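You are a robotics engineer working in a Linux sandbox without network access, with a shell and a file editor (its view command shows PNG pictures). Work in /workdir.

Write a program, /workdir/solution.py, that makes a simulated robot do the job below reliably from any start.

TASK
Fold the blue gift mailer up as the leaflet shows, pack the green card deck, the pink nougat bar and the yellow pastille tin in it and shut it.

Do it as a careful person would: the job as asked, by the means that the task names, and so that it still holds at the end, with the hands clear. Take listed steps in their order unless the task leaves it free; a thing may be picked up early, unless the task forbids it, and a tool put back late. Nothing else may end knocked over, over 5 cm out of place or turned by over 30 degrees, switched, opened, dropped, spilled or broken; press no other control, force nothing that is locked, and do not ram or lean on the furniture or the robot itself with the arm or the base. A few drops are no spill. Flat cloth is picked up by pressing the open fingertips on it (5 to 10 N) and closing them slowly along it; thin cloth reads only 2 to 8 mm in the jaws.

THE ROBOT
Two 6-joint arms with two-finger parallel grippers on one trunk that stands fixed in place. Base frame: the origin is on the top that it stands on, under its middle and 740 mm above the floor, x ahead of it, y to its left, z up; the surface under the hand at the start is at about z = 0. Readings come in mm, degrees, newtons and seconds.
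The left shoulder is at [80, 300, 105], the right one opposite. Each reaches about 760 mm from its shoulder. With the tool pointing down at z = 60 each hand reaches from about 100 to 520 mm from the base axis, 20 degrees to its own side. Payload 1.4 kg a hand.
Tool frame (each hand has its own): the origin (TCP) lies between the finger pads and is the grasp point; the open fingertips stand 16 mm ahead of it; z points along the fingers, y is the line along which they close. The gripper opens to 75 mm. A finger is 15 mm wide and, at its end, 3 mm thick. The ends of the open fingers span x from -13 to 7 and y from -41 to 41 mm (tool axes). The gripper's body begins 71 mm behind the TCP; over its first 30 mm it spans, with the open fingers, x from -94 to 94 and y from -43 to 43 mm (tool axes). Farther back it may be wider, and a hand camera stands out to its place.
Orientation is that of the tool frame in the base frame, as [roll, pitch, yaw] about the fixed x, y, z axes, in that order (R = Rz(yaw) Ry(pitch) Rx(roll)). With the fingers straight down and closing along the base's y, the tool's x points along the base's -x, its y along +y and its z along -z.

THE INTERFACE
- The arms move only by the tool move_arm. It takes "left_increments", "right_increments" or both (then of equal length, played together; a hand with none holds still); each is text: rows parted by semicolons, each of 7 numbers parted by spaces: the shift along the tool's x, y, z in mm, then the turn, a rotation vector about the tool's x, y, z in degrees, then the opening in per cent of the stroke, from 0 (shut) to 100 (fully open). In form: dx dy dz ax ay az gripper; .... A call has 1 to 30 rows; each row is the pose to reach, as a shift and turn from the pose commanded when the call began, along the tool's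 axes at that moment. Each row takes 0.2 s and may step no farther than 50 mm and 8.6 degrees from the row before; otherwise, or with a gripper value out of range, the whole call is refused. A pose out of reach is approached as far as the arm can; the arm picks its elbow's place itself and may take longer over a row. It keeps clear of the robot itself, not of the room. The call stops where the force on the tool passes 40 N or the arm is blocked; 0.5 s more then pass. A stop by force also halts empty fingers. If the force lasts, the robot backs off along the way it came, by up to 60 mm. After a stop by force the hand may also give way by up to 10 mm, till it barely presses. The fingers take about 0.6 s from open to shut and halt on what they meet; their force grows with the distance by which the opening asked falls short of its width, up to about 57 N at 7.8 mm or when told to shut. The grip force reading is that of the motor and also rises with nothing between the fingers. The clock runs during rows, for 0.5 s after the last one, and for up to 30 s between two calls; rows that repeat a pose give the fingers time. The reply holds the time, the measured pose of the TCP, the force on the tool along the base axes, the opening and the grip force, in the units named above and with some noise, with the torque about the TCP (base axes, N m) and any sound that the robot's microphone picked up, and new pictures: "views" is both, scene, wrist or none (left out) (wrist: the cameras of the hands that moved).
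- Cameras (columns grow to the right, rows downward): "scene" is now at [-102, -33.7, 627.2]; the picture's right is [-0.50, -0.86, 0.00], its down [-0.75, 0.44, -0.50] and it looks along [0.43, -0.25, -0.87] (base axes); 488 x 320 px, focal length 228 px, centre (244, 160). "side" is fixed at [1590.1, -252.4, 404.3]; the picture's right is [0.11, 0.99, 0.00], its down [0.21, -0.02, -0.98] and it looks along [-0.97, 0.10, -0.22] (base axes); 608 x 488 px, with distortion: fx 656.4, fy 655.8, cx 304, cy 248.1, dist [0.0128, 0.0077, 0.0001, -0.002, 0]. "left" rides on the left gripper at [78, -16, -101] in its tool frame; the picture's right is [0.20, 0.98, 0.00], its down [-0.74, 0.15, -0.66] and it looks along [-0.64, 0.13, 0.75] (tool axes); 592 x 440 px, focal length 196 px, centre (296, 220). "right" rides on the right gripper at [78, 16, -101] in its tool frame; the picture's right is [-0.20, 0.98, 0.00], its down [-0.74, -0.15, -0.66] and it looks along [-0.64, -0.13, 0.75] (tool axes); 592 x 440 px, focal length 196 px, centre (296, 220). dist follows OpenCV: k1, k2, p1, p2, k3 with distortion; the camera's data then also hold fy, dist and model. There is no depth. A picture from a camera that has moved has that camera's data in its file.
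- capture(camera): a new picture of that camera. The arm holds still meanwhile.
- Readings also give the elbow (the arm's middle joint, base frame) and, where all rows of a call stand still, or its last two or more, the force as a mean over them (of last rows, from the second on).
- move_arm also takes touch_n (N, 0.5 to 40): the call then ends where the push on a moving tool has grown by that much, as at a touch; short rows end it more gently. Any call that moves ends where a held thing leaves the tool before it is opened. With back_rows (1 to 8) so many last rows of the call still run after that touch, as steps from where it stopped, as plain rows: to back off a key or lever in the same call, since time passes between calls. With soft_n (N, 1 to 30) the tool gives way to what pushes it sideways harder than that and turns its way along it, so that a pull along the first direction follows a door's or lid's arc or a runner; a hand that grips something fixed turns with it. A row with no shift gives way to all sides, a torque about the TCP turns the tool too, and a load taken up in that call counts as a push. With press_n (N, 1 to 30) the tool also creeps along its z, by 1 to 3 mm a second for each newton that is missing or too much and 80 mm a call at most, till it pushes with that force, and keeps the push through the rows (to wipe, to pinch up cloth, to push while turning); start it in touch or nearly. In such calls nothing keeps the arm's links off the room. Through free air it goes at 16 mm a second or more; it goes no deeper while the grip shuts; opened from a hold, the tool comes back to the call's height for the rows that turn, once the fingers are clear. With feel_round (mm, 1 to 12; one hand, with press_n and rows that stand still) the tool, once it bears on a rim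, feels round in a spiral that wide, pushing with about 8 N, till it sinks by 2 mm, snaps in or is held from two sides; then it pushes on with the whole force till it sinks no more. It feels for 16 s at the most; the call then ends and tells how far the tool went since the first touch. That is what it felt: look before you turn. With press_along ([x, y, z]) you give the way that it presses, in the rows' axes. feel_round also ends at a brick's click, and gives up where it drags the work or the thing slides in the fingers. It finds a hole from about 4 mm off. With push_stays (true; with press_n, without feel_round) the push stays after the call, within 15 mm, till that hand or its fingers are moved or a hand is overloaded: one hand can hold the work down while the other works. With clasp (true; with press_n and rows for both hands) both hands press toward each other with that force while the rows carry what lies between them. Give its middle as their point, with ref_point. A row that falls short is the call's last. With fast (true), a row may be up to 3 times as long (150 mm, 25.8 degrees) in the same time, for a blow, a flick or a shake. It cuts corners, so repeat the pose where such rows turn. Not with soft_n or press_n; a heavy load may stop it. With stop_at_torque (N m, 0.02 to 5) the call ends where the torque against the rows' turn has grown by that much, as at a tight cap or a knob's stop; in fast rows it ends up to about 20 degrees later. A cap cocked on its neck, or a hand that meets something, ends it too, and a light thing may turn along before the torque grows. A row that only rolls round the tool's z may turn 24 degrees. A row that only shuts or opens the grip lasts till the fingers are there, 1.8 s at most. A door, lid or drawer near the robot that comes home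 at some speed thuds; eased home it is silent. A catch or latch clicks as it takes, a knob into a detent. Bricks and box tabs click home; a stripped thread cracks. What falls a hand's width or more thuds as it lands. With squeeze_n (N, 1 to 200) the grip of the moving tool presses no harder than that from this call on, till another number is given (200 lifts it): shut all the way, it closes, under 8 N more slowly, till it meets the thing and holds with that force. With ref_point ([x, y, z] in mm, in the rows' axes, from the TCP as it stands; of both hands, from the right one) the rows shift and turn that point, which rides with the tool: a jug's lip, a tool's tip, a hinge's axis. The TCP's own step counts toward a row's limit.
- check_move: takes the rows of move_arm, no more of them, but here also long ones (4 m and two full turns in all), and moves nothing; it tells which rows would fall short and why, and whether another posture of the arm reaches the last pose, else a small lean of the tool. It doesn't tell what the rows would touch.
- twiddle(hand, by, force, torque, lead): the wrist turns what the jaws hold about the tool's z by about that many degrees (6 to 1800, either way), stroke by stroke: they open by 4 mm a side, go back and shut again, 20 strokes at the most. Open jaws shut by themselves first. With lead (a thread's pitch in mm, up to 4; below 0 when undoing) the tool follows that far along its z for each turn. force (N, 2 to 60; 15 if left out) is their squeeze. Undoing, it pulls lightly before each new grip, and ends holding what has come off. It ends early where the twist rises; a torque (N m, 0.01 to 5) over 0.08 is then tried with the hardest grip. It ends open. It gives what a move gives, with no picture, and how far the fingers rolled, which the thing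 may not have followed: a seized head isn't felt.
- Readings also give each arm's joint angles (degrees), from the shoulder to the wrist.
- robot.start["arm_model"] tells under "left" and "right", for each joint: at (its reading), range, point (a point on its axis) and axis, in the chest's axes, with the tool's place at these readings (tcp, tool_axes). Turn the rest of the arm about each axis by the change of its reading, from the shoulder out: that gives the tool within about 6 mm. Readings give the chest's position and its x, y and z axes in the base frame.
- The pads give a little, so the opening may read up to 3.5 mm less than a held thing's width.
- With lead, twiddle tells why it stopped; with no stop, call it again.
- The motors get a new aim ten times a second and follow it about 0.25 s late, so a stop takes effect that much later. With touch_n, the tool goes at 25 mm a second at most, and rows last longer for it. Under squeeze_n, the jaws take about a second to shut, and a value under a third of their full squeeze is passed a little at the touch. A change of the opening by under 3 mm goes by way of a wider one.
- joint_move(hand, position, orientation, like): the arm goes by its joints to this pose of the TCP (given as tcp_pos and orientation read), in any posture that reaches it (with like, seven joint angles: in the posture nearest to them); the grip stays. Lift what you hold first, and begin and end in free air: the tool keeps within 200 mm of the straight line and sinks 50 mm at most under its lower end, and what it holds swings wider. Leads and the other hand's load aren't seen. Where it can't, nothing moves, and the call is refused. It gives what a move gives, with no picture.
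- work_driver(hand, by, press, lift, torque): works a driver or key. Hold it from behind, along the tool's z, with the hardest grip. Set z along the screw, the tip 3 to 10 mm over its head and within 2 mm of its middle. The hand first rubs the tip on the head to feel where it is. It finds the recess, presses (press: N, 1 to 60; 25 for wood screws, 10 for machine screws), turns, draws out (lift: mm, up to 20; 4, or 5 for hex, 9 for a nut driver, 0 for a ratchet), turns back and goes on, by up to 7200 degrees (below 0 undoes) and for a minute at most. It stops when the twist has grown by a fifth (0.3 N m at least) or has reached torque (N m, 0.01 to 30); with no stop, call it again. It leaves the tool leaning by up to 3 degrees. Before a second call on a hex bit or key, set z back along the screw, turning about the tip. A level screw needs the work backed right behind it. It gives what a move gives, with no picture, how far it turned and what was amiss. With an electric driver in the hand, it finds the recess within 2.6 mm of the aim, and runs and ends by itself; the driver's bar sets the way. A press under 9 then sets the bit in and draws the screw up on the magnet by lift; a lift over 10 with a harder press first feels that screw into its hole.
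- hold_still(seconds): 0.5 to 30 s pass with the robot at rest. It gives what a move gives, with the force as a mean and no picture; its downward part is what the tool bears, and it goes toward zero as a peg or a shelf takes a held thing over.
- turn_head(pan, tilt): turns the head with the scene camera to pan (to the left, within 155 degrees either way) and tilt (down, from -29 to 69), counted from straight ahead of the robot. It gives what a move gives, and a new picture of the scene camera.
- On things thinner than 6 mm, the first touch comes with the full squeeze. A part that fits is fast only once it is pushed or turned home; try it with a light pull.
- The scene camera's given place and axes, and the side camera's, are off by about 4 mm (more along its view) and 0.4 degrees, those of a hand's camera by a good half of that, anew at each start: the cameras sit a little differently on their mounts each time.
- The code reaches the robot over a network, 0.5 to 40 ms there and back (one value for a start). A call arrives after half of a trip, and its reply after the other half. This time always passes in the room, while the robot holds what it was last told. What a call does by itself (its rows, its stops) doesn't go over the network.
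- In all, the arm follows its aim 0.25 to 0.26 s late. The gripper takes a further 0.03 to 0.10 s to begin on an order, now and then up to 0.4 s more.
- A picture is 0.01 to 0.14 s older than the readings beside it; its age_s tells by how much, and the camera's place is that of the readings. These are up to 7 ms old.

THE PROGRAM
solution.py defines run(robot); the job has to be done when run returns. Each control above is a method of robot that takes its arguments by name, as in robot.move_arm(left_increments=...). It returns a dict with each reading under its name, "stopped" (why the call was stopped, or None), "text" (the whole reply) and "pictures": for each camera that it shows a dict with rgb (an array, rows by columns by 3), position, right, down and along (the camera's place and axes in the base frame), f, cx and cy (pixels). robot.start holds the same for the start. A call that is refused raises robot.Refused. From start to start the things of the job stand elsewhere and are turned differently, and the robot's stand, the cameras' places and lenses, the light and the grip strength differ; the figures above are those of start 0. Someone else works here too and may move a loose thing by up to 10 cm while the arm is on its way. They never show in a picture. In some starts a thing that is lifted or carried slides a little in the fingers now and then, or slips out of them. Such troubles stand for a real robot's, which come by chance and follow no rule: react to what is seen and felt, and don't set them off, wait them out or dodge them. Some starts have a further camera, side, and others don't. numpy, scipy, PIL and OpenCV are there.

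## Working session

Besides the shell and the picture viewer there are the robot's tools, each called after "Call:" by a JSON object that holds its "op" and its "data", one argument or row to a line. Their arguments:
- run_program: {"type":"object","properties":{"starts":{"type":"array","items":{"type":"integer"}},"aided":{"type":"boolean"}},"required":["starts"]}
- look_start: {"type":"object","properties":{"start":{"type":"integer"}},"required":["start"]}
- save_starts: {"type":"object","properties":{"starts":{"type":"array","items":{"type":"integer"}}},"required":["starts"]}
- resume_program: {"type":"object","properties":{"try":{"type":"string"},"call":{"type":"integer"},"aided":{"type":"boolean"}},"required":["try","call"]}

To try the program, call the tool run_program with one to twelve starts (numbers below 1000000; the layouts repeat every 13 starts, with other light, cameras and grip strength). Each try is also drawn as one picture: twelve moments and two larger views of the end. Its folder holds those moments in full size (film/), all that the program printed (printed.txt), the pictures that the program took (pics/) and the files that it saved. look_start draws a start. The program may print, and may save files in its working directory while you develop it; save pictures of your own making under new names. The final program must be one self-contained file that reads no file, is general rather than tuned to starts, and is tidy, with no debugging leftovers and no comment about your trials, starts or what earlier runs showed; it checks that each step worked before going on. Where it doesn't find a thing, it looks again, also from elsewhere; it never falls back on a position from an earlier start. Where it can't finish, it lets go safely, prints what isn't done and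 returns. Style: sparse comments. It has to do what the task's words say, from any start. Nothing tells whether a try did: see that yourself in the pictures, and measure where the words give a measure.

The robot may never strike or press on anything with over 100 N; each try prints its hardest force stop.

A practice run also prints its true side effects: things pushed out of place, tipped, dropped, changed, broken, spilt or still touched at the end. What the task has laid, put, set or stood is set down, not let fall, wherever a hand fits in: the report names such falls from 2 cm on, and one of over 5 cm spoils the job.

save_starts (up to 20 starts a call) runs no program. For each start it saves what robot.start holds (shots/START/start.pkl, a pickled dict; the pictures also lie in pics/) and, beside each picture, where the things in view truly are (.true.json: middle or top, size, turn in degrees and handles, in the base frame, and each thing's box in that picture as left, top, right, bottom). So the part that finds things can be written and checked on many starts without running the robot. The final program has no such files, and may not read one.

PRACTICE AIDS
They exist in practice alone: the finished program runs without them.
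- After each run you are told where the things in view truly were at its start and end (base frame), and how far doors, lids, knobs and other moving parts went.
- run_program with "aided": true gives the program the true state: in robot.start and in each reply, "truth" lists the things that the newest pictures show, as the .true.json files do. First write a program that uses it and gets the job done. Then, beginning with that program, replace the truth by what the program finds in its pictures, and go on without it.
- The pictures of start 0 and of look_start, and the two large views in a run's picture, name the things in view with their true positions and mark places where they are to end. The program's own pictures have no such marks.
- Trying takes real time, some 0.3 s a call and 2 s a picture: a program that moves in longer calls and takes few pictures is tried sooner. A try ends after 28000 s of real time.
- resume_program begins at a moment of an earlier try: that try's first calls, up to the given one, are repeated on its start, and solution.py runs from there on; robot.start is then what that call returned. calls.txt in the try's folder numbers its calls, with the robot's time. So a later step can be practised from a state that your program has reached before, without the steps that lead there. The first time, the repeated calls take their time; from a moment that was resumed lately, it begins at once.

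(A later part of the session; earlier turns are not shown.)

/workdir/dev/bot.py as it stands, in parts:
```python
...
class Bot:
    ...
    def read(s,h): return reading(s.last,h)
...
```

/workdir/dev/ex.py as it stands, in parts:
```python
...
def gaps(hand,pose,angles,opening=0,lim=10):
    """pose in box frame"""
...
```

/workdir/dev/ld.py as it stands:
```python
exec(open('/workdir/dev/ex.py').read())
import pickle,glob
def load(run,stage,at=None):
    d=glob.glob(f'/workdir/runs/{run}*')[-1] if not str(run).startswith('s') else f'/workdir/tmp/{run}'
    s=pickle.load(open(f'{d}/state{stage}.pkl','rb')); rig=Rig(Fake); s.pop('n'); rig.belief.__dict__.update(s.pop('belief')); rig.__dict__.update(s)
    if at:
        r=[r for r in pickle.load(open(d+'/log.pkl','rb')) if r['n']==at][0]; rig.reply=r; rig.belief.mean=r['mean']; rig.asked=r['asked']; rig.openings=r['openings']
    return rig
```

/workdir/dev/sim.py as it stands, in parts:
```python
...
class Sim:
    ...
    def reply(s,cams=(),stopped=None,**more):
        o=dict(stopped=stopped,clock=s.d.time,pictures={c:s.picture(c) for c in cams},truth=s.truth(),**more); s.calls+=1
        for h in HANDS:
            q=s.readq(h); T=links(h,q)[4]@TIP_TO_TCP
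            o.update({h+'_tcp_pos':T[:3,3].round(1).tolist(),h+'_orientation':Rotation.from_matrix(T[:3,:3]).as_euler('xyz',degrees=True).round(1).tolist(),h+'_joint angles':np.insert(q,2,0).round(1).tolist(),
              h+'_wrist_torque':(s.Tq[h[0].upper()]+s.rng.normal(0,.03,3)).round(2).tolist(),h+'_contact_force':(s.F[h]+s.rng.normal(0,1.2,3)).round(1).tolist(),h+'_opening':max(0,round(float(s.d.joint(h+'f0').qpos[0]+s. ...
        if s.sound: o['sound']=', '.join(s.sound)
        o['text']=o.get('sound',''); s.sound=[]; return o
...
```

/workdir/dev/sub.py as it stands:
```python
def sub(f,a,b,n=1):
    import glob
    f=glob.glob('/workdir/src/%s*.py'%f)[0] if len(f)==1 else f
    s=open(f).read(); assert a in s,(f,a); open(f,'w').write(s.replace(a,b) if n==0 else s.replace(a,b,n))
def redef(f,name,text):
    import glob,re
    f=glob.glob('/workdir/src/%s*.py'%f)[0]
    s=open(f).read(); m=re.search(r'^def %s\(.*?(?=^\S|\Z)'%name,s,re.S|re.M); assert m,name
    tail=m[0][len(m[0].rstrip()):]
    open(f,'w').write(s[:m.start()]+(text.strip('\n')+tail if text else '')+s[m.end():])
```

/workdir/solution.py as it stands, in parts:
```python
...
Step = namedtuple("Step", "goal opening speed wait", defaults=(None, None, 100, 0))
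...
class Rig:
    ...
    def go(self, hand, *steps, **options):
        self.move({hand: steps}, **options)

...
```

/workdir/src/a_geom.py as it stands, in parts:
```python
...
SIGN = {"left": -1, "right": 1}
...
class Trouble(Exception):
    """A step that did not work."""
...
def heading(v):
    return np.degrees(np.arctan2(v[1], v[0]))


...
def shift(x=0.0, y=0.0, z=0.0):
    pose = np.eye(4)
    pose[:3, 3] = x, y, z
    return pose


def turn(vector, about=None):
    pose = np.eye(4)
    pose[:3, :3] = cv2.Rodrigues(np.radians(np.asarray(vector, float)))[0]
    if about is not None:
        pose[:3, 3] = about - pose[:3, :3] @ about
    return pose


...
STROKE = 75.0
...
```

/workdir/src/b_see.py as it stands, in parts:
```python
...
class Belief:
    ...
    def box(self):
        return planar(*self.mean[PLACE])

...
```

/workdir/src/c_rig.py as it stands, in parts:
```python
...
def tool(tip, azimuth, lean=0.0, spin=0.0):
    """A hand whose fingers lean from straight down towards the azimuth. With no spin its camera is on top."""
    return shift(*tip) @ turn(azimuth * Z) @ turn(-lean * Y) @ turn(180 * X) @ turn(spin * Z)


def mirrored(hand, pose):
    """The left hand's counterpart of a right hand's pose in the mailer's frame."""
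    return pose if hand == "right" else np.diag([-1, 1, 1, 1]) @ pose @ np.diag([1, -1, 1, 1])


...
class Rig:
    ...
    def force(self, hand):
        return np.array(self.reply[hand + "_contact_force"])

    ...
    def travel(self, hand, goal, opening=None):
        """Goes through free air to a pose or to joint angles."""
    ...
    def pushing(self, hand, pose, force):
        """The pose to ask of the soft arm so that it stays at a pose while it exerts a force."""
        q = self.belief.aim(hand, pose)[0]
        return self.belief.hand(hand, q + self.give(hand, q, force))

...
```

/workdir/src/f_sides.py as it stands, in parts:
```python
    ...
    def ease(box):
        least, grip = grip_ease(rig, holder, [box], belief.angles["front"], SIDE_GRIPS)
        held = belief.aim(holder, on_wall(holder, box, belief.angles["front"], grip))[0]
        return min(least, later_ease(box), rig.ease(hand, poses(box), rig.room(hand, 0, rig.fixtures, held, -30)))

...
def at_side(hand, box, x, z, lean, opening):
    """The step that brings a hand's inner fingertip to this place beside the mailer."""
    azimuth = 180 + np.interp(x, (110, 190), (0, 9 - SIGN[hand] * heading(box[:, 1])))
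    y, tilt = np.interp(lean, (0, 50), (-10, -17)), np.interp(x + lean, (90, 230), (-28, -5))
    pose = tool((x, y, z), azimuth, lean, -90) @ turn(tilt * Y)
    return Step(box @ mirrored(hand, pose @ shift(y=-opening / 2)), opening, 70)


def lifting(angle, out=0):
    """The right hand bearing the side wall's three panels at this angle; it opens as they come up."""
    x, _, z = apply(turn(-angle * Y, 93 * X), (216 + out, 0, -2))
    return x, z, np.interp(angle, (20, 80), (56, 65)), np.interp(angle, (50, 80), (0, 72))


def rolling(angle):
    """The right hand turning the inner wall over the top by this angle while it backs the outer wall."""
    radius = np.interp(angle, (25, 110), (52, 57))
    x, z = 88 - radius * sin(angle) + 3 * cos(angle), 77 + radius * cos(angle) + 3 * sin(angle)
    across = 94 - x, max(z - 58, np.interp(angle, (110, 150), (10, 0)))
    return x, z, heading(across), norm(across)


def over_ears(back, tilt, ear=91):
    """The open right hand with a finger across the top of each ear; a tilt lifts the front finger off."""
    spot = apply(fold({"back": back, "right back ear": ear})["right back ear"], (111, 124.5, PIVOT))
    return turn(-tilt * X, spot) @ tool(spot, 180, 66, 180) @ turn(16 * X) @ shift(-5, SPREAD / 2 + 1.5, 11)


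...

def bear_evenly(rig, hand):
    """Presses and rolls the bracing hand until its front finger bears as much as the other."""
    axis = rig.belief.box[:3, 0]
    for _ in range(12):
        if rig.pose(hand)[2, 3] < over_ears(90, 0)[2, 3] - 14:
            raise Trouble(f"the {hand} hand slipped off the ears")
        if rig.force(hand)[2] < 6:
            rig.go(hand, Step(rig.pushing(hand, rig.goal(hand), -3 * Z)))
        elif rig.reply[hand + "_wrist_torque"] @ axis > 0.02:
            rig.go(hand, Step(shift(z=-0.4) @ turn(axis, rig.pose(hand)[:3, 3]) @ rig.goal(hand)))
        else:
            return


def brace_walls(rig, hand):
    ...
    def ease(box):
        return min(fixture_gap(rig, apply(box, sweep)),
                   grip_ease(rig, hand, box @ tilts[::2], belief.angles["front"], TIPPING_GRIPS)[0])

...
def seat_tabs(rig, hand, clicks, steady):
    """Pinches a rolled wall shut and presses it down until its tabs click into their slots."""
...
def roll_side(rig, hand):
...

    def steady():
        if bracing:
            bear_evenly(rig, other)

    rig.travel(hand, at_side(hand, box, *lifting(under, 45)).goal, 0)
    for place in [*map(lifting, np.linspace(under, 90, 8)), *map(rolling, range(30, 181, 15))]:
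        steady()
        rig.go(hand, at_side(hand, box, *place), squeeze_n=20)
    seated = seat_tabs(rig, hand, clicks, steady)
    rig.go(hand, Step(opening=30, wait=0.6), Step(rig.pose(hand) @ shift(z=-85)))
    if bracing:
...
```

View /workdir/runs/061_start3/film.png

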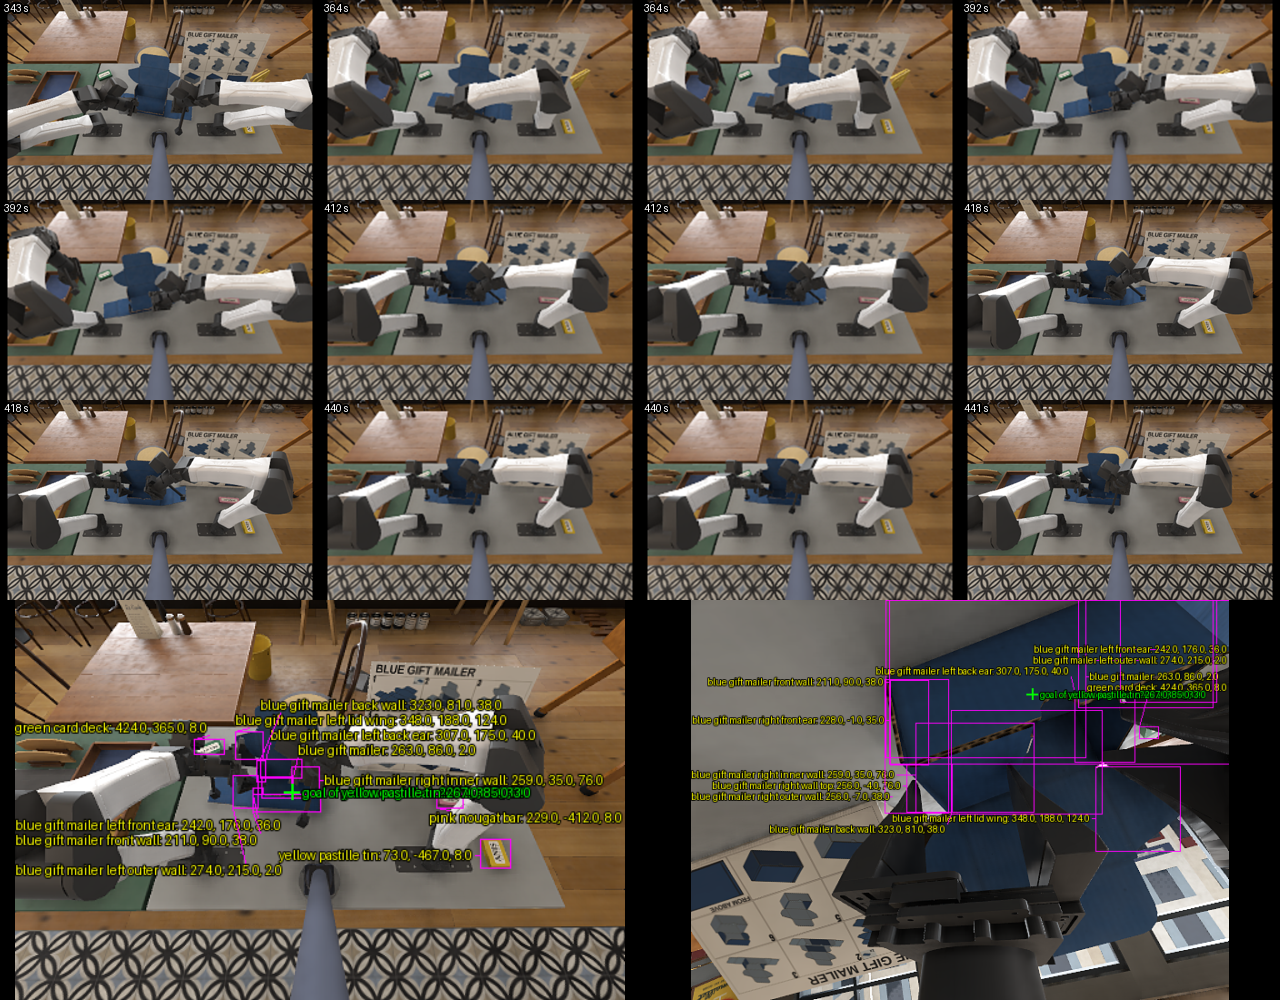

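```bash
cd /workdir && cat > tmp/e.py <<'E'
exec(open('/workdir/dev/sub.py').read())
redef('f','bear_evenly','''
def bear_evenly(rig, hand, middle=None):
    """Presses and rolls the bracing hand until both fingers bear alike, and keeps it level with a middle pose."""
    axis, across = rig.belief.box[:3, :2].T
    for _ in range(12):
        pose, goal = rig.pose(hand), rig.goal(hand)
        drift = 0 if middle is None else (pose - middle)[:3, 3] @ across
        if pose[2, 3] < over_ears(90, 0)[2, 3] - 14:
            raise Trouble(f"the {hand} hand slipped off the ears")
        if rig.force(hand)[2] < 6:
            rig.go(hand, Step(rig.pushing(hand, goal, -3 * Z)))
        elif abs(drift) > 2.5:
            rig.go(hand, Step(rig.pushing(hand, goal, -0.6 * np.sign(drift) * across)))
        elif rig.reply[hand + "_wrist_torque"] @ axis > 0.02:
            rig.go(hand, Step(shift(z=-0.4) @ turn(axis, pose[:3, 3]) @ goal))
        else:
            return
''')
sub('f','''    def steady():
        if bracing:
            bear_evenly(rig, other)

    rig.travel(hand, at_side(hand, box, *lifting(under, 45)).goal, 0)
    for place in [*map(lifting, np.linspace(under, 90, 8)), *map(rolling, range(30, 181, 15))]:
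        steady()
        rig.go(hand, at_side(hand, box, *place), squeeze_n=20)
    seated = seat_tabs(rig, hand, clicks, steady)
''','''    middle = rig.pose(other)

    def steady(spread=None):
        if bracing and spread:
            rig.go(other, Step(opening=spread, wait=0.4), squeeze_n=20)
        if bracing:
            bear_evenly(rig, other, middle if rig.openings[other] >= SPREAD else None)

    def follow(course):
        for place in course:
            rig.go(hand, at_side(hand, box, *place), squeeze_n=20)
            steady()

    rig.travel(hand, at_side(hand, box, *lifting(under, 45)).goal, 0)
    follow([*map(lifting, np.linspace(under, 90, 8)), *map(rolling, (30, 45, 60))])
    # The walls must gape a little to let the inner wall in between them.
    steady(SPREAD + 15)
    follow(map(rolling, range(75, 181, 15)))
    steady(SPREAD - 6)
    seated = seat_tabs(rig, hand, clicks, steady)
''')
sub('f','''- 9)

    middle =''','''- 9)
    middle =''')
E
python tmp/e.py && ./rs 3 7 7 moves=1 && ./so 3 7 70 130 | grep -v hits | tail -42;  ./mk 7 7 058_start3 moves=1
```

```text
 m 219 t364 l d[13 -12 25] F[4 2 15] o57.8 | 252 47 4 -90 2
 m 220 t364 l d[15 -12 26] F[2 -1 16] o57.8 | 252 47 4 -90 2
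 m 221 t365 l d[17 -12 26] F[2 -2 18] o57.8 | 252 47 4 -90 2
 m 222 t366 l d[18 -12 27] F[4 1 15] o57.8 | 252 47 4 -90 2
 m 223 t366 l d[17 -12 27] F[1 0 16] o57.9 | 251 47 4 -90 1 F90 lfe84 lbe83 rt43
 m 224 t367 r d[4 -3 -1] F[0 -3 0] o70.7 | 251 47 4 -90 1 rfe92 rt56
 m 225 t369 l d[5 -16 27] F[1 0 16] o73.0 | 251 46 3 -90 1 F76 B88 lfe95 rfe96 rbe93
 m 226 t369 l d[3 -16 26] F[2 0 18] o73.0 | 251 46 3 -90 1
 m 227 t370 l d[1 -17 26] F[-1 -1 19] o73.0 | 251 46 3 -90 1
 m 228 t371 l d[3 -16 26] F[-2 -1 18] o73.0 | 251 46 3 -90 1 F78 lfe93
 m 229 t371 l d[4 -16 26] F[2 0 17] o72.9 | 251 46 3 -90 1 F80 lfe91 lbe81 rfe94
 m 230 t372 l d[7 -15 26] F[2 -2 17] o72.8 | 251 46 2 -91 1 F84 B84 lfe88 lbe77 rfe96 rbe96
 m 231 t373 r d[0 -4 -2] F[0 -1 1] o68.6 | 250 46 2 -91 1 F86 B82 rfe102 rt70
 m 232 t374 r d[-2 -3 -1] F[-1 -3 1] o65.7 | 249 46 2 -91 0 lo0 rt73 ri18
 m 233 t376 r d[-2 -3 0] F[-3 -1 0] o62.4 | 249 46 2 -92 0 rfe98 rt76 ri30
 m 234 t376 r d[0 -3 1] F[-2 -3 4] o57.4 | 249 46 2 -92 0 lfe85 rfe96 ri45
 m 235 t377 r d[0 -4 1] F[1 -1 4] o48.7 | 248 45 2 -92 0 lbe76 rfe93 rt73 ri63
 m 236 t378 r d[0 -4 1] F[-5 -1 5] o37.3 | 248 45 2 -92 0 lfe83 rfe96 rt70 ri81
 m 237 t379 r d[2 -5 2] F[-2 -3 5] o24.0 | 248 45 2 -92 0 rfe93 rbe93 rt67 ri98
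 m 238 t379 r d[2 -4 4] F[-1 -5 8] o10.3 | 248 45 2 -92 0 rfe90 rbe90 ri113
 m 239 t380 l d[3 -15 24] F[-2 -3 17] o52.0 | 249 46 2 -92 0 F89 lfe79 lbe82
 > seat_tabs right 0 call 239 t380
 m 240 t382 r d[4 -3 3] F[0 -5 8] o9.0 | 248 46 2 -92 0
 m 241 t383 r d[3 0 2] F[-1 1 1] o14.3 | 248 46 2 -92 0 F91 lfe77 rt64 ri111
 m 242 t384 r d[-4 2 -1] F[0 0 2] o14.3 | 255 50 2 -88 0
 m 243 t385 r d[-1 2 2] F[1 -1 9] o14.5 | 256 51 2 -87 0 rt68
 m 244 t386 r d[5 6 6] F[1 2 10] o14.6 | 256 51 2 -87 0
 m 245 t387 r d[10 10 9] F[1 2 15] o14.8 | 256 51 2 -88 0 ri109
 m 246 t388 r d[7 9 9] F[-5 -4 18] o9.3 | 254 51 2 -88 0 lfe78 ri112
 m 247 t389 r d[6 8 8] F[0 0 15] o14.4 | 254 52 2 -88 0 ri110
 m 248 t391 r d[4 10 8] F[-3 0 18] o9.0 | 253 52 2 -89 0 rt70
 m 249 t392 r d[2 13 7] F[-2 2 14] o14.1 | 254 53 2 -90 0 rt74 ri103
 !! 250 sound a click
 m 250 t393 r d[-5 6 -3] F[0 1 -2] o14.2 | 256 52 4 -88 2 lo2 rt83 ri93
 < seat_tabs True
 m 251 t395 r d[1 0 -1] F[0 0 1] o30.0 | 256 52 5 -89 2 rt81 ri90
 m 252 t397 l d[0 0 0] F[0 0 -1] o52.0 | 255 56 2 -91 0 F85 lfe92 lo-0
 fit 255 slr 0.99 box [250.8 55.1 -91. ] t0 l[0.8 0.2 1.1] r[0.4 3.7 0.5] F 85/85 B 83/83 lfe 99/92 lbe 85/82 rfe 92/90 rbe 85/90 
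== done 7 call 255 t397 cpu10
ALL DONE
end t397.3 {} box [250.8 55.1 -91. ] t0 l[0.8 0.2 1.1] r[0.4 3.7 0.5] F 85/85 B 83/83 lfe 99/92 lbe 85/82 rfe 92/90 rbe 85/90 ro 8
items ([423.4, 389.7, 8.1], -0.3, 0) ([229.0, -412.0, 8.0], 85.0, 0) ([36.9, -469.6, 8.0], 0.0, 0)
resume at call 218
```

Call:
{"op": "resume_program", "data": {
  "try": "058_start3",
  "call": 218,
  "aided": true
}}

```text
start 3: the program ran to its end; ended at 442 s after 17 calls; force stops 1, the hardest at 42 N; side effects: gift box right side is still touched; gift box right inner is still touched; picture: runs/062_start3/film.png
truly, at the start (base frame, mm): blue gift mailer middle [184.0, 52.0, 2.0], turned -112.0 degrees; green card deck middle [422.0, 190.0, 8.0], turned 55.0 degrees; blue gift mailer inside top [188.0, 50.0, 3.0], turned -112.0 degrees; pink nougat bar middle [229.0, -412.0, 8.0], turned 85.0 degrees; yellow pastille tin middle [254.0, -214.0, 8.0], turned 125.0 degrees; mailer leaflet middle [428.0, -342.0, 133.0], turned -94.0 degrees; blue gift mailer left inner wall middle [262.0, 246.0, 2.0], turned to 0.0 degrees (shut 90.0, open 0.0); blue gift mailer left wall top middle [248.0, 209.0, 2.0], turned to 0.0 degrees (shut 90.0, open 0.0); blue gift mailer right lid wing middle [309.0, -116.0, 2.0], turned to 0.0 degrees (shut 90.0, open 0.0); blue gift mailer left back ear middle [309.0, 124.0, 2.0], turned to 0.0 degrees (shut 90.0, open 0.0); blue gift mailer left outer wall middle [233.0, 172.0, 2.0], turned to -0.0 degrees (shut 90.0, open 0.0); blue gift mailer left lid wing middle [391.0, 86.0, 2.0], turned to 0.0 degrees (shut 90.0, open 0.0); blue gift mailer right back ear middle [224.0, -87.0, 2.0], turned to 0.0 degrees (shut 90.0, open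 0.0); blue gift mailer right inner wall middle [106.0, -142.0, 2.0], turned to 0.0 degrees (shut 90.0, open 0.0); blue gift mailer right wall top middle [121.0, -106.0, 2.0], turned to 0.0 degrees (shut 90.0, open 0.0); blue gift mailer left front ear middle [144.0, 191.0, 2.0], turned to -0.0 degrees (shut 90.0, open 0.0)
truly, at the end (base frame, mm): blue gift mailer middle [262.0, 96.0, 2.0], turned -92.0 degrees; green card deck middle [424.0, 365.0, 8.0], turned 120.0 degrees; blue gift mailer inside top [266.0, 96.0, 3.0], turned -92.0 degrees; pink nougat bar middle [229.0, -412.0, 8.0], turned 85.0 degrees; yellow pastille tin middle [73.0, -467.0, 8.0], turned 0.0 degrees; blue gift mailer right wall top middle [259.0, 7.0, 76.0], turned to 65.0 degrees (shut 90.0, open 0.0); blue gift mailer right inner wall middle [260.0, 46.0, 76.0], turned to 26.8 degrees (shut 90.0, open 0.0); blue gift mailer left back ear middle [300.0, 187.0, 40.0], turned to 86.5 degrees (shut 90.0, open 0.0); blue gift mailer right front ear middle [230.0, 8.0, 35.0], turned to 92.1 degrees (shut 90.0, open 0.0); blue gift mailer right outer wall middle [259.0, 3.0, 38.0], turned to 90.4 degrees (shut 90.0, open 0.0); blue gift mailer left front ear middle [236.0, 185.0, 35.0], turned to 95.8 degrees (shut 90.0, open 0.0); blue gift mailer right back ear middle [295.0, 6.0, 40.0], turned to 90.6 degrees (shut 90.0, open 0.0); blue gift mailer left lid wing middle [339.0, 203.0, 125.0], turned to -1.4 degrees (shut 90.0, open 0.0); blue gift mailer front wall middle [209.0, 98.0, 38.0], turned to 92.5 degrees (shut 90.0, open 0.0); blue gift mailer back wall middle [321.0, 95.0, 38.0], turned to 80.9 degrees (shut 90.0, open 0.0); blue gift mailer left outer wall middle [265.0, 226.0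, 2.0], turned to 0.1 degrees (shut 90.0, open 0.0)
truly, parts that move: blue gift mailer left inner wall turns from 90 (shut) to 0 (open) degrees: 0 at the start, 0 to 0 on the way, 0 at the end; blue gift mailer left wall top turns from 90 (shut) to 0 (open) degrees: 0 at the start, -0.1 to 0 on the way, -0.1 at the end; blue gift mailer right lid wing turns from 90 (shut) to 0 (open) degrees: 0 at the start, 0 to 1.3 on the way, 1.3 at the end; blue gift mailer left back ear turns from 90 (shut) to 0 (open) degrees: 0 at the start, 0 to 89.2 on the way, 86.5 at the end; blue gift mailer left outer wall turns from 90 (shut) to 0 (open) degrees: -0 at the start, -0 to 4.9 on the way, 0.1 at the end; blue gift mailer left lid wing turns from 90 (shut) to 0 (open) degrees: 0 at the start, -1.5 to 0 on the way, -1.4 at the end; blue gift mailer right back ear turns from 90 (shut) to 0 (open) degrees: 0 at the start, 0 to 90.6 on the way, 90.6 at the end; blue gift mailer right inner wall turns from 90 (shut) to 0 (open) degrees: 0 at the start, 0 to 26.8 on the way, 26.8 at the end
failed
```

```bash
cd /workdir && cut -c1-170 runs/062*/out.txt | awk 'NR>10 && NR<=85'
```

```text
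 m 227 t431 r d[-1  0 -1] F[ 1 -1 -1] o70.4 | 261 83 8 -94 4 ro84
 m 228 t432 r d[-1 -1 -1] F[ 0 -2  1] o70.2 | 261 83 9 -94 5 lfe104 ro90 rt22 ri12
 m 229 t434 r d[1 0 2] F[ 0 -3  0] o70.4 | 262 83 9 -94 4 rt38
 m 230 t435 r d[1 0 3] F[-1 -3  1] o70.4 | 261 83 7 -94 4 rt53
 m 231 t436 l d[ 13 -11  19] F[ 3 -2  9] o73.0 | 258 88 2 -91 0 B81 lbe86 lo0 rt48 ri9
 m 232 t438 r d[0 0 2] F[ 0 -1  1] o70.0 | 258 88 2 -91 0 rt62 ri11
 m 233 t439 r d[0 1 1] F[-2 -4  0] o65.6 | 258 88 2 -91 0 rt67 ri23
 m 234 t440 r d[1 0 9] F[-5 -8 19] o62.0 | 258 88 2 -91 0 ri24
 !! 235 stopp stopped in row 1 (right hand): the force on the tool passed its limit at 42 N (the readings are from after the stop); the commanded pose is now the measured
 m 235 t442 r d[ 4  9 24] F[-3 -6 11] o69.1 | 262 96 2 -92 0 lfe96 rt65 ri27
FAILED ['run:1942', '<lambda>:1864', 'roll_side:1837', 'follow:1830', 'go:817', 'move:810'] Trouble('a move ended early: stopped in row 1 (right hand): the force on the t
end t441.6 {} box [261.3  87.3 -93.1] err [-0.7 -8.7 -1.1] z2 t0 F 85/92 B 91/81 lfe 97/96 lbe 90/86 rfe 95/92 rbe 92/91 rw 8/1 ro 25/90 rt 0/65 ri 0/27
items ([424.0, 365.0, 8.0], 120.0, 0) ([229.0, -412.0, 8.0], 85.0, 0) ([73.0, -467.0, 8.0], 0.0, 0)
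```

```bash
cd /workdir && cat > tmp/e.py <<'E'
exec(open('/workdir/dev/sub.py').read())
redef('f','bear_evenly','''
def bear_evenly(rig, hand):
    """Presses and rolls the bracing hand until its front finger bears as much as the other."""
    axis = rig.belief.box[:3, 0]
    for _ in range(12):
        if rig.pose(hand)[2, 3] < over_ears(90, 0)[2, 3] - 14:
            raise Trouble(f"the {hand} hand slipped off the ears")
        if rig.force(hand)[2] < 6:
            rig.go(hand, Step(rig.pushing(hand, rig.goal(hand), -3 * Z)))
        elif rig.reply[hand + "_wrist_torque"] @ axis > 0.02:
            rig.go(hand, Step(shift(z=-0.4) @ turn(axis, rig.pose(hand)[:3, 3]) @ rig.goal(hand)))
        else:
            return
''')
s=open('/workdir/src/f_sides.py').read()
a=s.index('    middle = rig.pose(other)'); b=s.index('    seated = seat_tabs')
s=s[:a]+'''
    def steady():
        if bracing:
            bear_evenly(rig, other)

    rig.travel(hand, at_side(hand, box, *lifting(under, 45)).goal, 0)
    for place in [*map(lifting, np.linspace(under, 90, 8)), *map(rolling, (30, 45, 60, 75))]:
        steady()
        rig.go(hand, at_side(hand, box, *place), squeeze_n=20)
    # The wall's top now traps the ears; eased off, the front and back gape enough to let the inner wall in.
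    bearing = rig.goal(other)
    if bracing:
        rig.go(other, Step(shift(z=6) @ rig.pose(other), speed=40), Step(opening=STROKE))
    for angle in range(90, 181, 15):
        rig.go(hand, at_side(hand, box, *rolling(angle)))
    if bracing:
        rig.go(other, Step(bearing, speed=40), *[Step(opening=width) for width in range(70, 48, -4)], squeeze_n=20)
'''+s[b:]
open('/workdir/src/f_sides.py','w').write(s)
E
python tmp/e.py && ./rs 3 7 7 moves=1 && ./so 3 7 70 130 | grep -v hits | tail -32;  ./mk 7 7 058_start3 moves=1
```

```text
 m 225 t371 r d[1 3 1] F[-1 0 4] o48.6 | 253 55 2 -91 0 B81 rfe94 rbe94 rt69 ri68
 m 226 t371 r d[2 5 2] F[0 0 2] o37.1 | 253 56 2 -91 0 rfe90 rbe90 rt67 ri84
 m 227 t372 r d[2 7 3] F[-3 2 4] o23.8 | 253 56 2 -91 0 rt65 ri100
 m 228 t373 r d[2 8 5] F[-1 2 11] o11.1 | 253 55 2 -91 0 rt66 ri111
 m 229 t376 l d[-1 -16 23] F[3 0 15] o50.2 | 255 54 2 -91 0 lfe94
 > seat_tabs right 0 call 229 t376
 m 230 t377 r d[4 5 4] F[-1 4 9] o9.2 | 256 53 2 -91 0 lfe91 ri113
 m 231 t378 r d[3 7 2] F[1 2 2] o14.3 | 256 53 2 -91 0 rt58 ri116
 m 232 t379 r d[-4 3 -1] F[0 -1 -1] o14.4 | 264 59 2 -86 0 F87 rt64 ri113
 m 233 t380 r d[0 3 5] F[-4 -2 12] o14.5 | 264 59 2 -86 0
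 m 234 t382 r d[0 2 5] F[-3 -6 16] o11.0 | 264 59 2 -86 0 ri116
 m 235 t383 r d[2 2 4] F[3 -1 7] o15.9 | 264 60 2 -86 0 ri114
 m 236 t384 r d[-1 4 4] F[-8 -3 12] o10.2 | 262 60 2 -87 0 rt67
 m 237 t385 r d[1 4 2] F[-1 0 5] o15.2 | 262 61 2 -87 0 B83 ri112
 m 238 t386 r d[-1 5 -1] F[0 2 -1] o15.3 | 261 59 4 -87 1 F89 lo1 rt65
 m 239 t387 r d[-1 5 1] F[1 3 0] o15.3 | 261 61 2 -87 0 rt67 ri110
 m 240 t388 r d[5 9 4] F[2 3 7] o15.3 | 261 61 2 -87 0
 m 241 t389 r d[10 13 8] F[2 4 6] o15.4 | 260 61 2 -87 0
 m 242 t390 r d[15 18 11] F[4 2 12] o15.4 | 260 62 2 -87 0
 m 243 t391 r d[19 21 13] F[5 1 17] o15.4 | 259 62 2 -87 0 F87 lo-0
 m 244 t392 r d[16 21 13] F[-4 7 20] o9.0 | 258 62 2 -88 0 rt71
 !! 245 sound a click
 m 245 t393 r d[12 18 9] F[2 3 16] o14.3 | 257 60 2 -89 0 lfe88 rt86 ri94
 < seat_tabs True
 m 246 t395 r d[7 -11 -4] F[5 4 -10] o34.0 | 226 26 38 -97 20 lfe72 lbe72 lo18 lt2 rt80 ri90
 m 247 t398 l d[0 0 0] F[-2 0 2] o50.0 | 213 47 2 -92 0 F85 lfe92 lbe82 lo4 lt-0 rt82
 fit 250 slr 0.52 box [228.3 42.5 -89.1] t0 l[-2.1 -13. 1.2] r[-4.5 -20. 0.4] F 86/85 B 87/83 lfe 99/92 lbe 85/82 lo -0/4 rfe 91/9
 fit 250 slr 0.97 box [209.5 46.6 -92.6] t0 l[1.2 0.3 1.3] r[0.3 4.1 0.4] F 87/85 B 83/83 lfe 99/92 lbe 85/82 lo -0/4 rfe 91/90 rb
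== done 7 call 250 t398 cpu10
ALL DONE
end t397.6 {} box [209.5 46.6 -92.6] t0 l[1.2 0.3 1.3] r[0.3 4.1 0.4] F 87/85 B 83/83 lfe 99/92 lbe 85/82 lo -0/4 rfe 91/90 rbe 85
items ([423.4, 389.7, 8.1], -0.3, 0) ([229.0, -412.0, 8.0], 85.0, 0) ([36.9, -469.6, 8.0], 0.0, 0)
resume at call 218
```

Call:
{"op": "resume_program", "data": {
  "try": "058_start3",
  "call": 218,
  "aided": true
}}

```text
start 3: the program ran to its end; ended at 500 s after 66 calls; force stops 0; side effects: gift box right roll is still touched; gift box right inner is still touched; picture: runs/063_start3/film.png
truly, at the start (base frame, mm): blue gift mailer middle [184.0, 52.0, 2.0], turned -112.0 degrees; green card deck middle [422.0, 190.0, 8.0], turned 55.0 degrees; blue gift mailer inside top [188.0, 50.0, 3.0], turned -112.0 degrees; pink nougat bar middle [229.0, -412.0, 8.0], turned 85.0 degrees; yellow pastille tin middle [254.0, -214.0, 8.0], turned 125.0 degrees; mailer leaflet middle [428.0, -342.0, 133.0], turned -94.0 degrees; blue gift mailer left inner wall middle [262.0, 246.0, 2.0], turned to 0.0 degrees (shut 90.0, open 0.0); blue gift mailer left wall top middle [248.0, 209.0, 2.0], turned to 0.0 degrees (shut 90.0, open 0.0); blue gift mailer right lid wing middle [309.0, -116.0, 2.0], turned to 0.0 degrees (shut 90.0, open 0.0); blue gift mailer left back ear middle [309.0, 124.0, 2.0], turned to 0.0 degrees (shut 90.0, open 0.0); blue gift mailer left outer wall middle [233.0, 172.0, 2.0], turned to -0.0 degrees (shut 90.0, open 0.0); blue gift mailer left lid wing middle [391.0, 86.0, 2.0], turned to 0.0 degrees (shut 90.0, open 0.0); blue gift mailer right back ear middle [224.0, -87.0, 2.0], turned to 0.0 degrees (shut 90.0, open 0.0); blue gift mailer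 right inner wall middle [106.0, -142.0, 2.0], turned to 0.0 degrees (shut 90.0, open 0.0); blue gift mailer right wall top middle [121.0, -106.0, 2.0], turned to 0.0 degrees (shut 90.0, open 0.0); blue gift mailer left front ear middle [144.0, 191.0, 2.0], turned to -0.0 degrees (shut 90.0, open 0.0)
truly, at the end (base frame, mm): blue gift mailer middle [261.0, 84.0, 2.0], turned -95.0 degrees; green card deck middle [424.0, 365.0, 8.0], turned 120.0 degrees; blue gift mailer inside top [265.0, 83.0, 3.0], turned -95.0 degrees; pink nougat bar middle [229.0, -412.0, 8.0], turned 85.0 degrees; yellow pastille tin middle [73.0, -467.0, 8.0], turned 0.0 degrees; blue gift mailer right front ear middle [218.0, -4.0, 40.0], turned to 87.2 degrees (shut 90.0, open 0.0); blue gift mailer right wall top middle [252.0, -20.0, 76.0], turned to 42.5 degrees (shut 90.0, open 0.0); blue gift mailer right inner wall middle [255.0, 16.0, 69.0], turned to 74.1 degrees (shut 90.0, open 0.0); blue gift mailer right outer wall middle [252.0, -16.0, 38.0], turned to 79.8 degrees (shut 90.0, open 0.0); blue gift mailer left lid wing middle [343.0, 186.0, 125.0], turned to -1.3 degrees (shut 90.0, open 0.0); blue gift mailer left front ear middle [232.0, 183.0, 40.0], turned to 73.5 degrees (shut 90.0, open 0.0); blue gift mailer right back ear middle [289.0, -10.0, 40.0], turned to 87.4 degrees (shut 90.0, open 0.0); blue gift mailer left back ear middle [304.0, 174.0, 40.0], turned to 79.9 degrees (shut 90.0, open 0.0); blue gift mailer front wall middle [201.0, 88.0, 37.0], turned to 81.2 degrees (shut 90.0, open 0.0); blue gift mailer left outer wall middle [271.0, 213.0, 2.0], turned to 0.4 degrees (shut 90.0, open 0.0); blue gift mailer right lid wing middle [324.0, -31.0, 125.0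], turned to 0.7 degrees (shut 90.0, open 0.0)
truly, parts that move: blue gift mailer left inner wall turns from 90 (shut) to 0 (open) degrees: 0 at the start, 0 to 0 on the way, 0 at the end; blue gift mailer left wall top turns from 90 (shut) to 0 (open) degrees: 0 at the start, -0.1 to 0 on the way, -0.1 at the end; blue gift mailer right lid wing turns from 90 (shut) to 0 (open) degrees: 0 at the start, 0 to 0.8 on the way, 0.7 at the end; blue gift mailer left back ear turns from 90 (shut) to 0 (open) degrees: 0 at the start, 0 to 86.3 on the way, 79.9 at the end; blue gift mailer left outer wall turns from 90 (shut) to 0 (open) degrees: -0 at the start, -0 to 1.2 on the way, 0.4 at the end; blue gift mailer left lid wing turns from 90 (shut) to 0 (open) degrees: 0 at the start, -1.5 to 0 on the way, -1.3 at the end; blue gift mailer right back ear turns from 90 (shut) to 0 (open) degrees: 0 at the start, 0 to 91.3 on the way, 87.4 at the end; blue gift mailer right inner wall turns from 90 (shut) to 0 (open) degrees: 0 at the start, 0 to 114.8 on the way, 74.1 at the end
failed
```

```bash
cd /workdir && cut -c1-170 runs/063*/out.txt | awk 'NR>10 && NR<=85'
```

```text
 m 227 t431 r d[0 0 1] F[ 3 -1  0] o70.4 | 262 82 2 -94 0 ro77
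 m 228 t432 r d[0 0 1] F[ 0 -3  2] o70.4 | 262 82 2 -94 0 ro87
 m 229 t433 r d[-1 -2 -1] F[-2 -4  0] o70.4 | 262 82 2 -94 0 ro90 rt20 ri13
 m 230 t434 r d[-1 -2 -2] F[-2 -4  1] o70.4 | 262 83 2 -94 0 rt35
 m 231 t435 r d[ 0 -2 -2] F[ 2 -1  1] o70.4 | 262 83 2 -94 0 rt51
 m 232 t437 r d[ 0 -1  0] F[ 0 -2  2] o70.2 | 262 83 2 -94 0 rt64 ri11
 m 233 t439 l d[-1  0  0] F[1 0 0] o74.8 | 261 86 2 -94 0 F80 B81 lfe92
 m 234 t441 r d[1 2 2] F[-1 -3  1] o65.3 | 263 90 2 -94 0 rt68 ri20
 m 235 t442 r d[0 2 2] F[ 0 -2  2] o62.3 | 264 90 2 -94 0 rt69 ri36
 m 236 t443 r d[2 4 2] F[2 2 1] o59.4 | 264 89 2 -94 0 ri49
 m 237 t444 r d[2 2 1] F[1 0 0] o47.7 | 264 87 2 -94 0 ri67
 m 238 t445 r d[2 3 1] F[-1 -3  1] o36.3 | 264 87 2 -94 0 ri82
 m 239 t446 r d[3 2 0] F[2 2 1] o24.9 | 264 86 2 -93 0 ri95
 m 240 t447 r d[2 2 0] F[-1 -3  0] o12.8 | 263 84 2 -94 0 rfe90 ri107
 m 241 t450 l d[  6 -12  19] F[ 3 -2 11] o50.2 | 263 85 2 -94 0 lfe84 rt65 ri115
 > seat_tabs right 0  call 241 t450
  m 242 t452 r d[2 1 0] F[-1  2  3] o8.6 | 263 85 2 -94 0
  m 243 t453 r d[ 2  2 -1] F[0 2 1] o13.6 | 263 85 2 -94 0 rt63
  m 244 t454 r d[-3  4  0] F[-2  1  0] o13.6 | 269 88 2 -90 1 lfe87
  m 245 t455 r d[-1  4  2] F[-1  2  2] o13.6 | 270 88 2 -90 0 lfe85
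  m 246 t456 r d[4 4 4] F[0 3 4] o13.6 | 270 88 2 -90 0
  m 247 t457 r d[6 6 6] F[ 0 -2  7] o13.6 | 270 88 2 -90 0
  m 248 t458 r d[7 7 7] F[ 0 -1  9] o13.6 | 269 88 2 -90 0 rt64 ri112
  m 249 t459 r d[10  8  9] F[ 0 -1 12] o13.6 | 269 88 2 -90 0
  m 250 t462 r d[9 7 8] F[ 0  1 12] o9.0 | 269 88 2 -90 0 rt66
  m 251 t463 r d[7 8 7] F[ 0 -2 13] o14.1 | 269 88 2 -90 0 ri110
  m 252 t465 r d[7 6 7] F[ 0 -1 10] o9.2 | 269 88 2 -90 0 ri113
  m 253 t466 r d[7 8 6] F[ 0  0 10] o14.3 | 269 88 2 -90 0 ri110
  m 254 t467 r d[-1  4 -2] F[ 0  2 -1] o14.3 | 270 89 2 -89 0 rt63 ri113
  m 255 t468 r d[0 4 0] F[0 0 1] o14.3 | 270 89 2 -89 0 lfe83
  m 256 t469 r d[4 5 4] F[0 0 6] o14.3 | 270 89 2 -89 0 F82
  m 257 t470 r d[5 6 5] F[0 2 4] o14.3 | 270 88 2 -89 0 rt65
  m 258 t471 r d[7 7 6] F[-1  1 11] o14.3 | 270 88 2 -89 0 ri111
  m 259 t472 r d[9 8 8] F[ 1  1 10] o14.3 | 270 88 2 -89 0 rt66
  m 260 t473 r d[12  9  9] F[ 2  2 15] o14.3 | 270 88 2 -89 0 ri109
  m 261 t474 r d[14 11 11] F[ 2  1 19] o14.3 | 270 88 2 -89 0 rt69 ri107
  m 262 t476 r d[14  9 11] F[ 1  1 17] o9.0 | 270 88 2 -89 0 ri111
  m 263 t477 r d[14  9 12] F[ 1  0 17] o14.1 | 270 88 2 -89 0 rt67
  m 264 t479 r d[14  9 11] F[ 0  0 18] o9.0 | 270 88 2 -89 0
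  m 265 t480 r d[14  8 11] F[-1 -2 17] o14.3 | 270 88 2 -89 0
  m 266 t481 r d[-1  4 -1] F[-2 -1  0] o14.3 | 270 89 2 -89 0 rt63 ri114
  m 267 t482 r d[0 4 1] F[0 0 2] o14.3 | 270 89 2 -89 0
  m 268 t483 r d[4 5 3] F[-1 -2  3] o14.3 | 270 89 2 -89 0
  m 269 t484 r d[7 7 5] F[0 0 5] o14.3 | 270 89 2 -89 0 rt65 ri112
  m 270 t485 r d[8 7 6] F[-1 -1  9] o14.3 | 270 89 2 -89 0 lfe81
  m 271 t486 r d[10  8  7] F[ 0  0 10] o14.3 | 270 89 2 -89 0 rt67 ri109
  m 272 t487 r d[11 10  9] F[ 1  1 12] o14.3 | 270 89 2 -89 0
  m 273 t488 r d[16 10 12] F[ 1  0 18] o14.3 | 270 89 2 -89 0
  m 274 t489 r d[20 10 13] F[ 2  3 20] o14.1 | 270 89 2 -89 0
  m 275 t490 r d[23 11 15] F[ 4  1 22] o14.3 | 270 89 2 -89 0
  m 276 t491 r d[24  9 15] F[ 0  0 24] o9.2 | 270 89 2 -89 0 rt69
  m 277 t492 r d[23  8 14] F[ 1 -1 22] o14.1 | 270 89 2 -89 0 ri111
  m 278 t494 r d[22  9 15] F[ 2 -1 23] o9.2 | 270 89 2 -89 0
  m 279 t495 r d[22  8 15] F[ 3 -3 22] o13.9 | 270 89 2 -89 0
 < seat_tabs False
 m 280 t498 r d[2 2 1] F[1 2 1] o29.9 | 261 83 2 -95 1 lfe72 rfe89 rbe88 ro82 rt43 ri76
 m 281 t500 l d[0 0 0] F[-2 -1 -1] o50.4 | 261 84 2 -95 0 lfe74 lbe80 ro80 ri74
 fit 284 slr 0.82 box [261.3  88.1 -94.2] err [0.3 4.1 0.8] z2 t0 F 75/81 B 80/81 lfe 97/74 lbe 90/80 rfe 95/87 rbe 92/87 rw 8/1 ro 55/80 rt 56/42 ri 56/74
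FAILED ['run:1936', '<lambda>:1858', 'roll_side:1846'] Trouble('the right wall did not click in')
end t500.0 {} box [261.3  88.1 -94.2] err [0.3 4.1 0.8] z2 t0 F 75/81 B 80/81 lfe 97/74 lbe 90/80 rfe 95/87 rbe 92/87 rw 8/1 ro 55/80 rt 56/42 ri 56/74
items ([424.0, 365.0, 8.0], 120.0, 0) ([229.0, -412.0, 8.0], 85.0, 0) ([73.0, -467.0, 8.0], 0.0, 0)
```

```bash
cd /workdir && cat > tmp/e.py <<'E'
exec(open('/workdir/dev/ld.py').read())
rig=load('058',7); box=rig.belief.box
def at2(hand, box, x, z, lean, opening, y1=15,t0=-35):
    azimuth = 180 + np.interp(x, (110, 190), (0, 9 - SIGN[hand] * heading(box[:, 1])))
    y, tilt = np.interp(z+lean*2, (20, 120), (y1, -17)), np.interp(x + lean, (90, 230), (t0, -5))
    pose = tool((x, y, z), azimuth, lean, -90) @ turn(tilt * Y)
    return mirrored(hand, pose @ shift(y=-opening / 2))
A={'front':88,'back':90,'right wing':3,'right outer':0,'right front ear':90,'right back ear':90}
for kw in ({},dict(y1=5,t0=-30)):
  print(kw)
  for c in [*map(lifting,(5,20,50,70,80,90)),*map(rolling,(30,60,90,120,150,180))]:
    P=at2('right',box,*c,**kw)
    g=gaps('right',P,A,int(c[3]),10)
    print(np.round(c),P[1,3].round(),'%.0f'%rig.ease('right',[box@P]),{k:v for k,v in g.items() if k[-2:] not in('ro','ri','rt')})
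A.update({'right outer':90,'right top':80,'right inner':100})
for y,t in ((15,-35),(5,-35),(5,-30),(0,-28),(-5,-25),(-10,-20)):
  for z in (20,15,10): print(y,t,z,gaps('right',tool((90,y,z),180,0,-90)@turn(t*Y),A,10,8))
E
python tmp/e.py | cut -c1-220
```

```text
{}
[216.   9.  56.   0.] -17.0 63 {}
[209.  40.  56.   0.] -17.0 65 {}
[174.  93.  60.   0.] -17.0 60 {}
[137. 115.  64.  48.] -16.0 46 {}
[116. 121.  65.  72.] -17.0 31 {}
[ 95. 123.  65.  72.] -17.0 28 {}
[ 64. 124.  66.  72.] -17.0 27 {'fin-rfe': 0}
[ 43. 107.  43.  71.] -17.0 61 {'fin-rfe': 0}
[32. 80. 20. 66.] -17.0 103 {'fin-rfe': 1}
[37. 51.  8. 57.] 0.0 93 {'fin-rfe': 2, 'fin-rbe': 2}
[57. 29.  0. 37.] 12.0 85 {'heel-lid': 3, 'palm-lid': 6, 'fin-rfe': 2, 'heel-rfe': 2, 'fin-rbe': 2, 'heel-rw': 2, 'palm-rw': 4}
[85. 20.  0.  9.] 15.0 92 {'heel-lid': 2, 'palm-lid': 4, 'fin-rfe': 2, 'heel-rfe': 2, 'palm-rfe': 6, 'fin-rbe': 2, 'heel-rw': 0, 'palm-rw': 2}
{'y1': 5, 't0': -30}
[216.   9.  56.   0.] -17.0 63 {}
[209.  40.  56.   0.] -17.0 65 {}
[174.  93.  60.   0.] -17.0 60 {}
[137. 115.  64.  48.] -16.0 48 {}
[116. 121.  65.  72.] -17.0 34 {}
[ 95. 123.  65.  72.] -17.0 31 {}
[ 64. 124.  66.  72.] -17.0 30 {'fin-rfe': 1}
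[ 43. 107.  43.  71.] -17.0 65 {'fin-rfe': 0}
[32. 80. 20. 66.] -17.0 106 {'fin-rfe': 1}
[37. 51.  8. 57.] -5.0 86 {'fin-rfe': 2, 'fin-rbe': 3, 'heel-rw': 8, 'palm-rw': 10}
[57. 29.  0. 37.] 3.0 78 {'heel-lid': 3, 'palm-lid': 5, 'fin-rfe': 2, 'heel-rfe': 2, 'fin-rbe': 2, 'heel-rw': 2, 'palm-rw': 4}
[85. 20.  0.  9.] 5.0 84 {'heel-lid': 2, 'palm-lid': 4, 'fin-rfe': 2, 'heel-rfe': 2, 'palm-rfe': 9, 'fin-rbe': 2, 'heel-rw': 0, 'palm-rw': 2}
15 -35 20 {'heel-lid': 2, 'palm-lid': 4, 'fin-rfe': 3, 'heel-rfe': 3, 'palm-rfe': 6, 'fin-rbe': 3, 'heel-rw': 0, 'palm-rw': 2, 'fin-ro': 0, 'heel-ro': 0, 'palm-ro': 4, 'fin-rt': 0, 'heel-rt': 0, 'palm-rt': 3, 'fin-ri': 0
15 -35 15 {'fin-base': 7, 'heel-lid': 2, 'palm-lid': 4, 'fin-rfe': 3, 'heel-rfe': 3, 'palm-rfe': 2, 'fin-rbe': 3, 'heel-rw': 0, 'palm-rw': 2, 'fin-ro': 0, 'heel-ro': 0, 'palm-ro': 0, 'fin-rt': 0, 'heel-rt': 0, 'palm-rt':
15 -35 10 {'fin-base': 3, 'heel-lid': 1, 'palm-lid': 4, 'fin-rfe': 3, 'heel-rfe': 3, 'palm-rfe': -1, 'fin-rbe': 3, 'heel-rw': 0, 'palm-rw': 2, 'fin-ro': 0, 'heel-ro': 0, 'palm-ro': -4, 'fin-rt': 0, 'heel-rt': 0, 'palm-rt
5 -35 20 {'fin-rfe': 3, 'heel-rfe': 3, 'palm-rfe': 5, 'fin-rbe': 3, 'heel-rw': 8, 'fin-ro': 0, 'heel-ro': 0, 'palm-ro': 4, 'fin-rt': 0, 'heel-rt': 0, 'palm-rt': 3, 'fin-ri': 0, 'heel-ri': 0, 'palm-ri': 3}
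5 -35 15 {'fin-base': 7, 'heel-front': 8, 'palm-front': 8, 'fin-rfe': 3, 'heel-rfe': 3, 'palm-rfe': 3, 'fin-rbe': 3, 'heel-rw': 8, 'fin-ro': 0, 'heel-ro': 0, 'palm-ro': 0, 'fin-rt': 0, 'heel-rt': 0, 'palm-rt': 0, 'fin-ri
5 -35 10 {'fin-base': 3, 'heel-front': 6, 'palm-front': 5, 'fin-rfe': 3, 'heel-rfe': 3, 'palm-rfe': 0, 'fin-rbe': 3, 'heel-rw': 8, 'fin-ro': 0, 'heel-ro': 0, 'palm-ro': -4, 'fin-rt': 0, 'heel-rt': 0, 'palm-rt': -3, 'fin-
5 -30 20 {'heel-lid': 2, 'palm-lid': 4, 'fin-rfe': 3, 'heel-rfe': 3, 'fin-rbe': 3, 'heel-rw': 0, 'palm-rw': 2, 'fin-ro': 0, 'heel-ro': 0, 'palm-ro': 8, 'fin-rt': 0, 'heel-rt': 0, 'palm-rt': 6, 'fin-ri': 0, 'heel-ri': 0, 
5 -30 15 {'fin-base': 8, 'heel-lid': 2, 'palm-lid': 4, 'fin-rfe': 3, 'heel-rfe': 3, 'palm-rfe': 5, 'fin-rbe': 3, 'heel-rw': 0, 'palm-rw': 1, 'fin-ro': 0, 'heel-ro': 0, 'palm-ro': 4, 'fin-rt': 0, 'heel-rt': 0, 'palm-rt': 
5 -30 10 {'fin-base': 3, 'heel-lid': 2, 'palm-lid': 3, 'fin-rfe': 3, 'heel-rfe': 3, 'palm-rfe': 2, 'fin-rbe': 3, 'heel-rw': 0, 'palm-rw': 2, 'fin-ro': 0, 'heel-ro': 0, 'palm-ro': -1, 'fin-rt': 0, 'heel-rt': 0, 'palm-rt':
0 -28 20 {'heel-lid': 3, 'palm-lid': 4, 'fin-rfe': 3, 'heel-rfe': 3, 'fin-rbe': 3, 'heel-rw': 1, 'palm-rw': 2, 'fin-ro': 0, 'heel-ro': 0, 'fin-rt': 0, 'heel-rt': 0, 'fin-ri': 0, 'heel-ri': 0}
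0 -28 15 {'fin-base': 8, 'heel-lid': 3, 'palm-lid': 4, 'fin-rfe': 3, 'heel-rfe': 3, 'palm-rfe': 7, 'fin-rbe': 3, 'heel-rw': 1, 'palm-rw': 3, 'fin-ro': 0, 'heel-ro': 0, 'palm-ro': 4, 'fin-rt': 0, 'heel-rt': 0, 'palm-rt': 
0 -28 10 {'fin-base': 4, 'heel-lid': 3, 'palm-lid': 5, 'fin-rfe': 3, 'heel-rfe': 3, 'palm-rfe': 3, 'fin-rbe': 3, 'heel-rw': 1, 'palm-rw': 2, 'fin-ro': 0, 'heel-ro': 0, 'palm-ro': 2, 'fin-rt': 0, 'heel-rt': 0, 'palm-rt': 
-5 -25 20 {'heel-lid': 3, 'palm-lid': 4, 'fin-rfe': 3, 'heel-rfe': 3, 'fin-rbe': 3, 'heel-rw': 1, 'palm-rw': 2, 'fin-ro': 0, 'heel-ro': 0, 'fin-rt': 0, 'heel-rt': 0, 'fin-ri': 0, 'heel-ri': 0}
-5 -25 15 {'fin-base': 7, 'heel-lid': 3, 'palm-lid': 4, 'fin-rfe': 3, 'heel-rfe': 3, 'fin-rbe': 3, 'heel-rw': 1, 'palm-rw': 2, 'fin-ro': 0, 'heel-ro': 0, 'palm-ro': 7, 'fin-rt': 0, 'heel-rt': 0, 'palm-rt': 5, 'fin-ri': 0
-5 -25 10 {'fin-base': 4, 'heel-lid': 3, 'palm-lid': 4, 'fin-rfe': 3, 'heel-rfe': 3, 'palm-rfe': 5, 'fin-rbe': 3, 'heel-rw': 1, 'palm-rw': 2, 'fin-ro': 0, 'heel-ro': 0, 'palm-ro': 2, 'fin-rt': 0, 'heel-rt': 0, 'palm-rt':
-10 -20 20 {'heel-lid': -1, 'palm-lid': 1, 'fin-rfe': 3, 'heel-rfe': 3, 'fin-rbe': 3, 'heel-rw': -2, 'palm-rw': -1, 'fin-ro': 0, 'heel-ro': 0, 'fin-rt': 0, 'heel-rt': 0, 'fin-ri': 0, 'heel-ri': 0}
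-10 -20 15 {'heel-lid': -1, 'palm-lid': 0, 'fin-rfe': 3, 'heel-rfe': 3, 'fin-rbe': 3, 'heel-rw': -2, 'palm-rw': -1, 'fin-ro': 0, 'heel-ro': 0, 'fin-rt': 0, 'heel-rt': 0, 'palm-rt': 8, 'fin-ri': 0, 'heel-ri': 0, 'palm-ri'
-10 -20 10 {'fin-base': 4, 'heel-lid': -1, 'palm-lid': 0, 'fin-rfe': 3, 'heel-rfe': 3, 'palm-rfe': 7, 'fin-rbe': 3, 'heel-rw': -2, 'palm-rw': -2, 'fin-ro': 0, 'heel-ro': 0, 'palm-ro': 5, 'fin-rt': 0, 'heel-rt': 0, 'palm-
```

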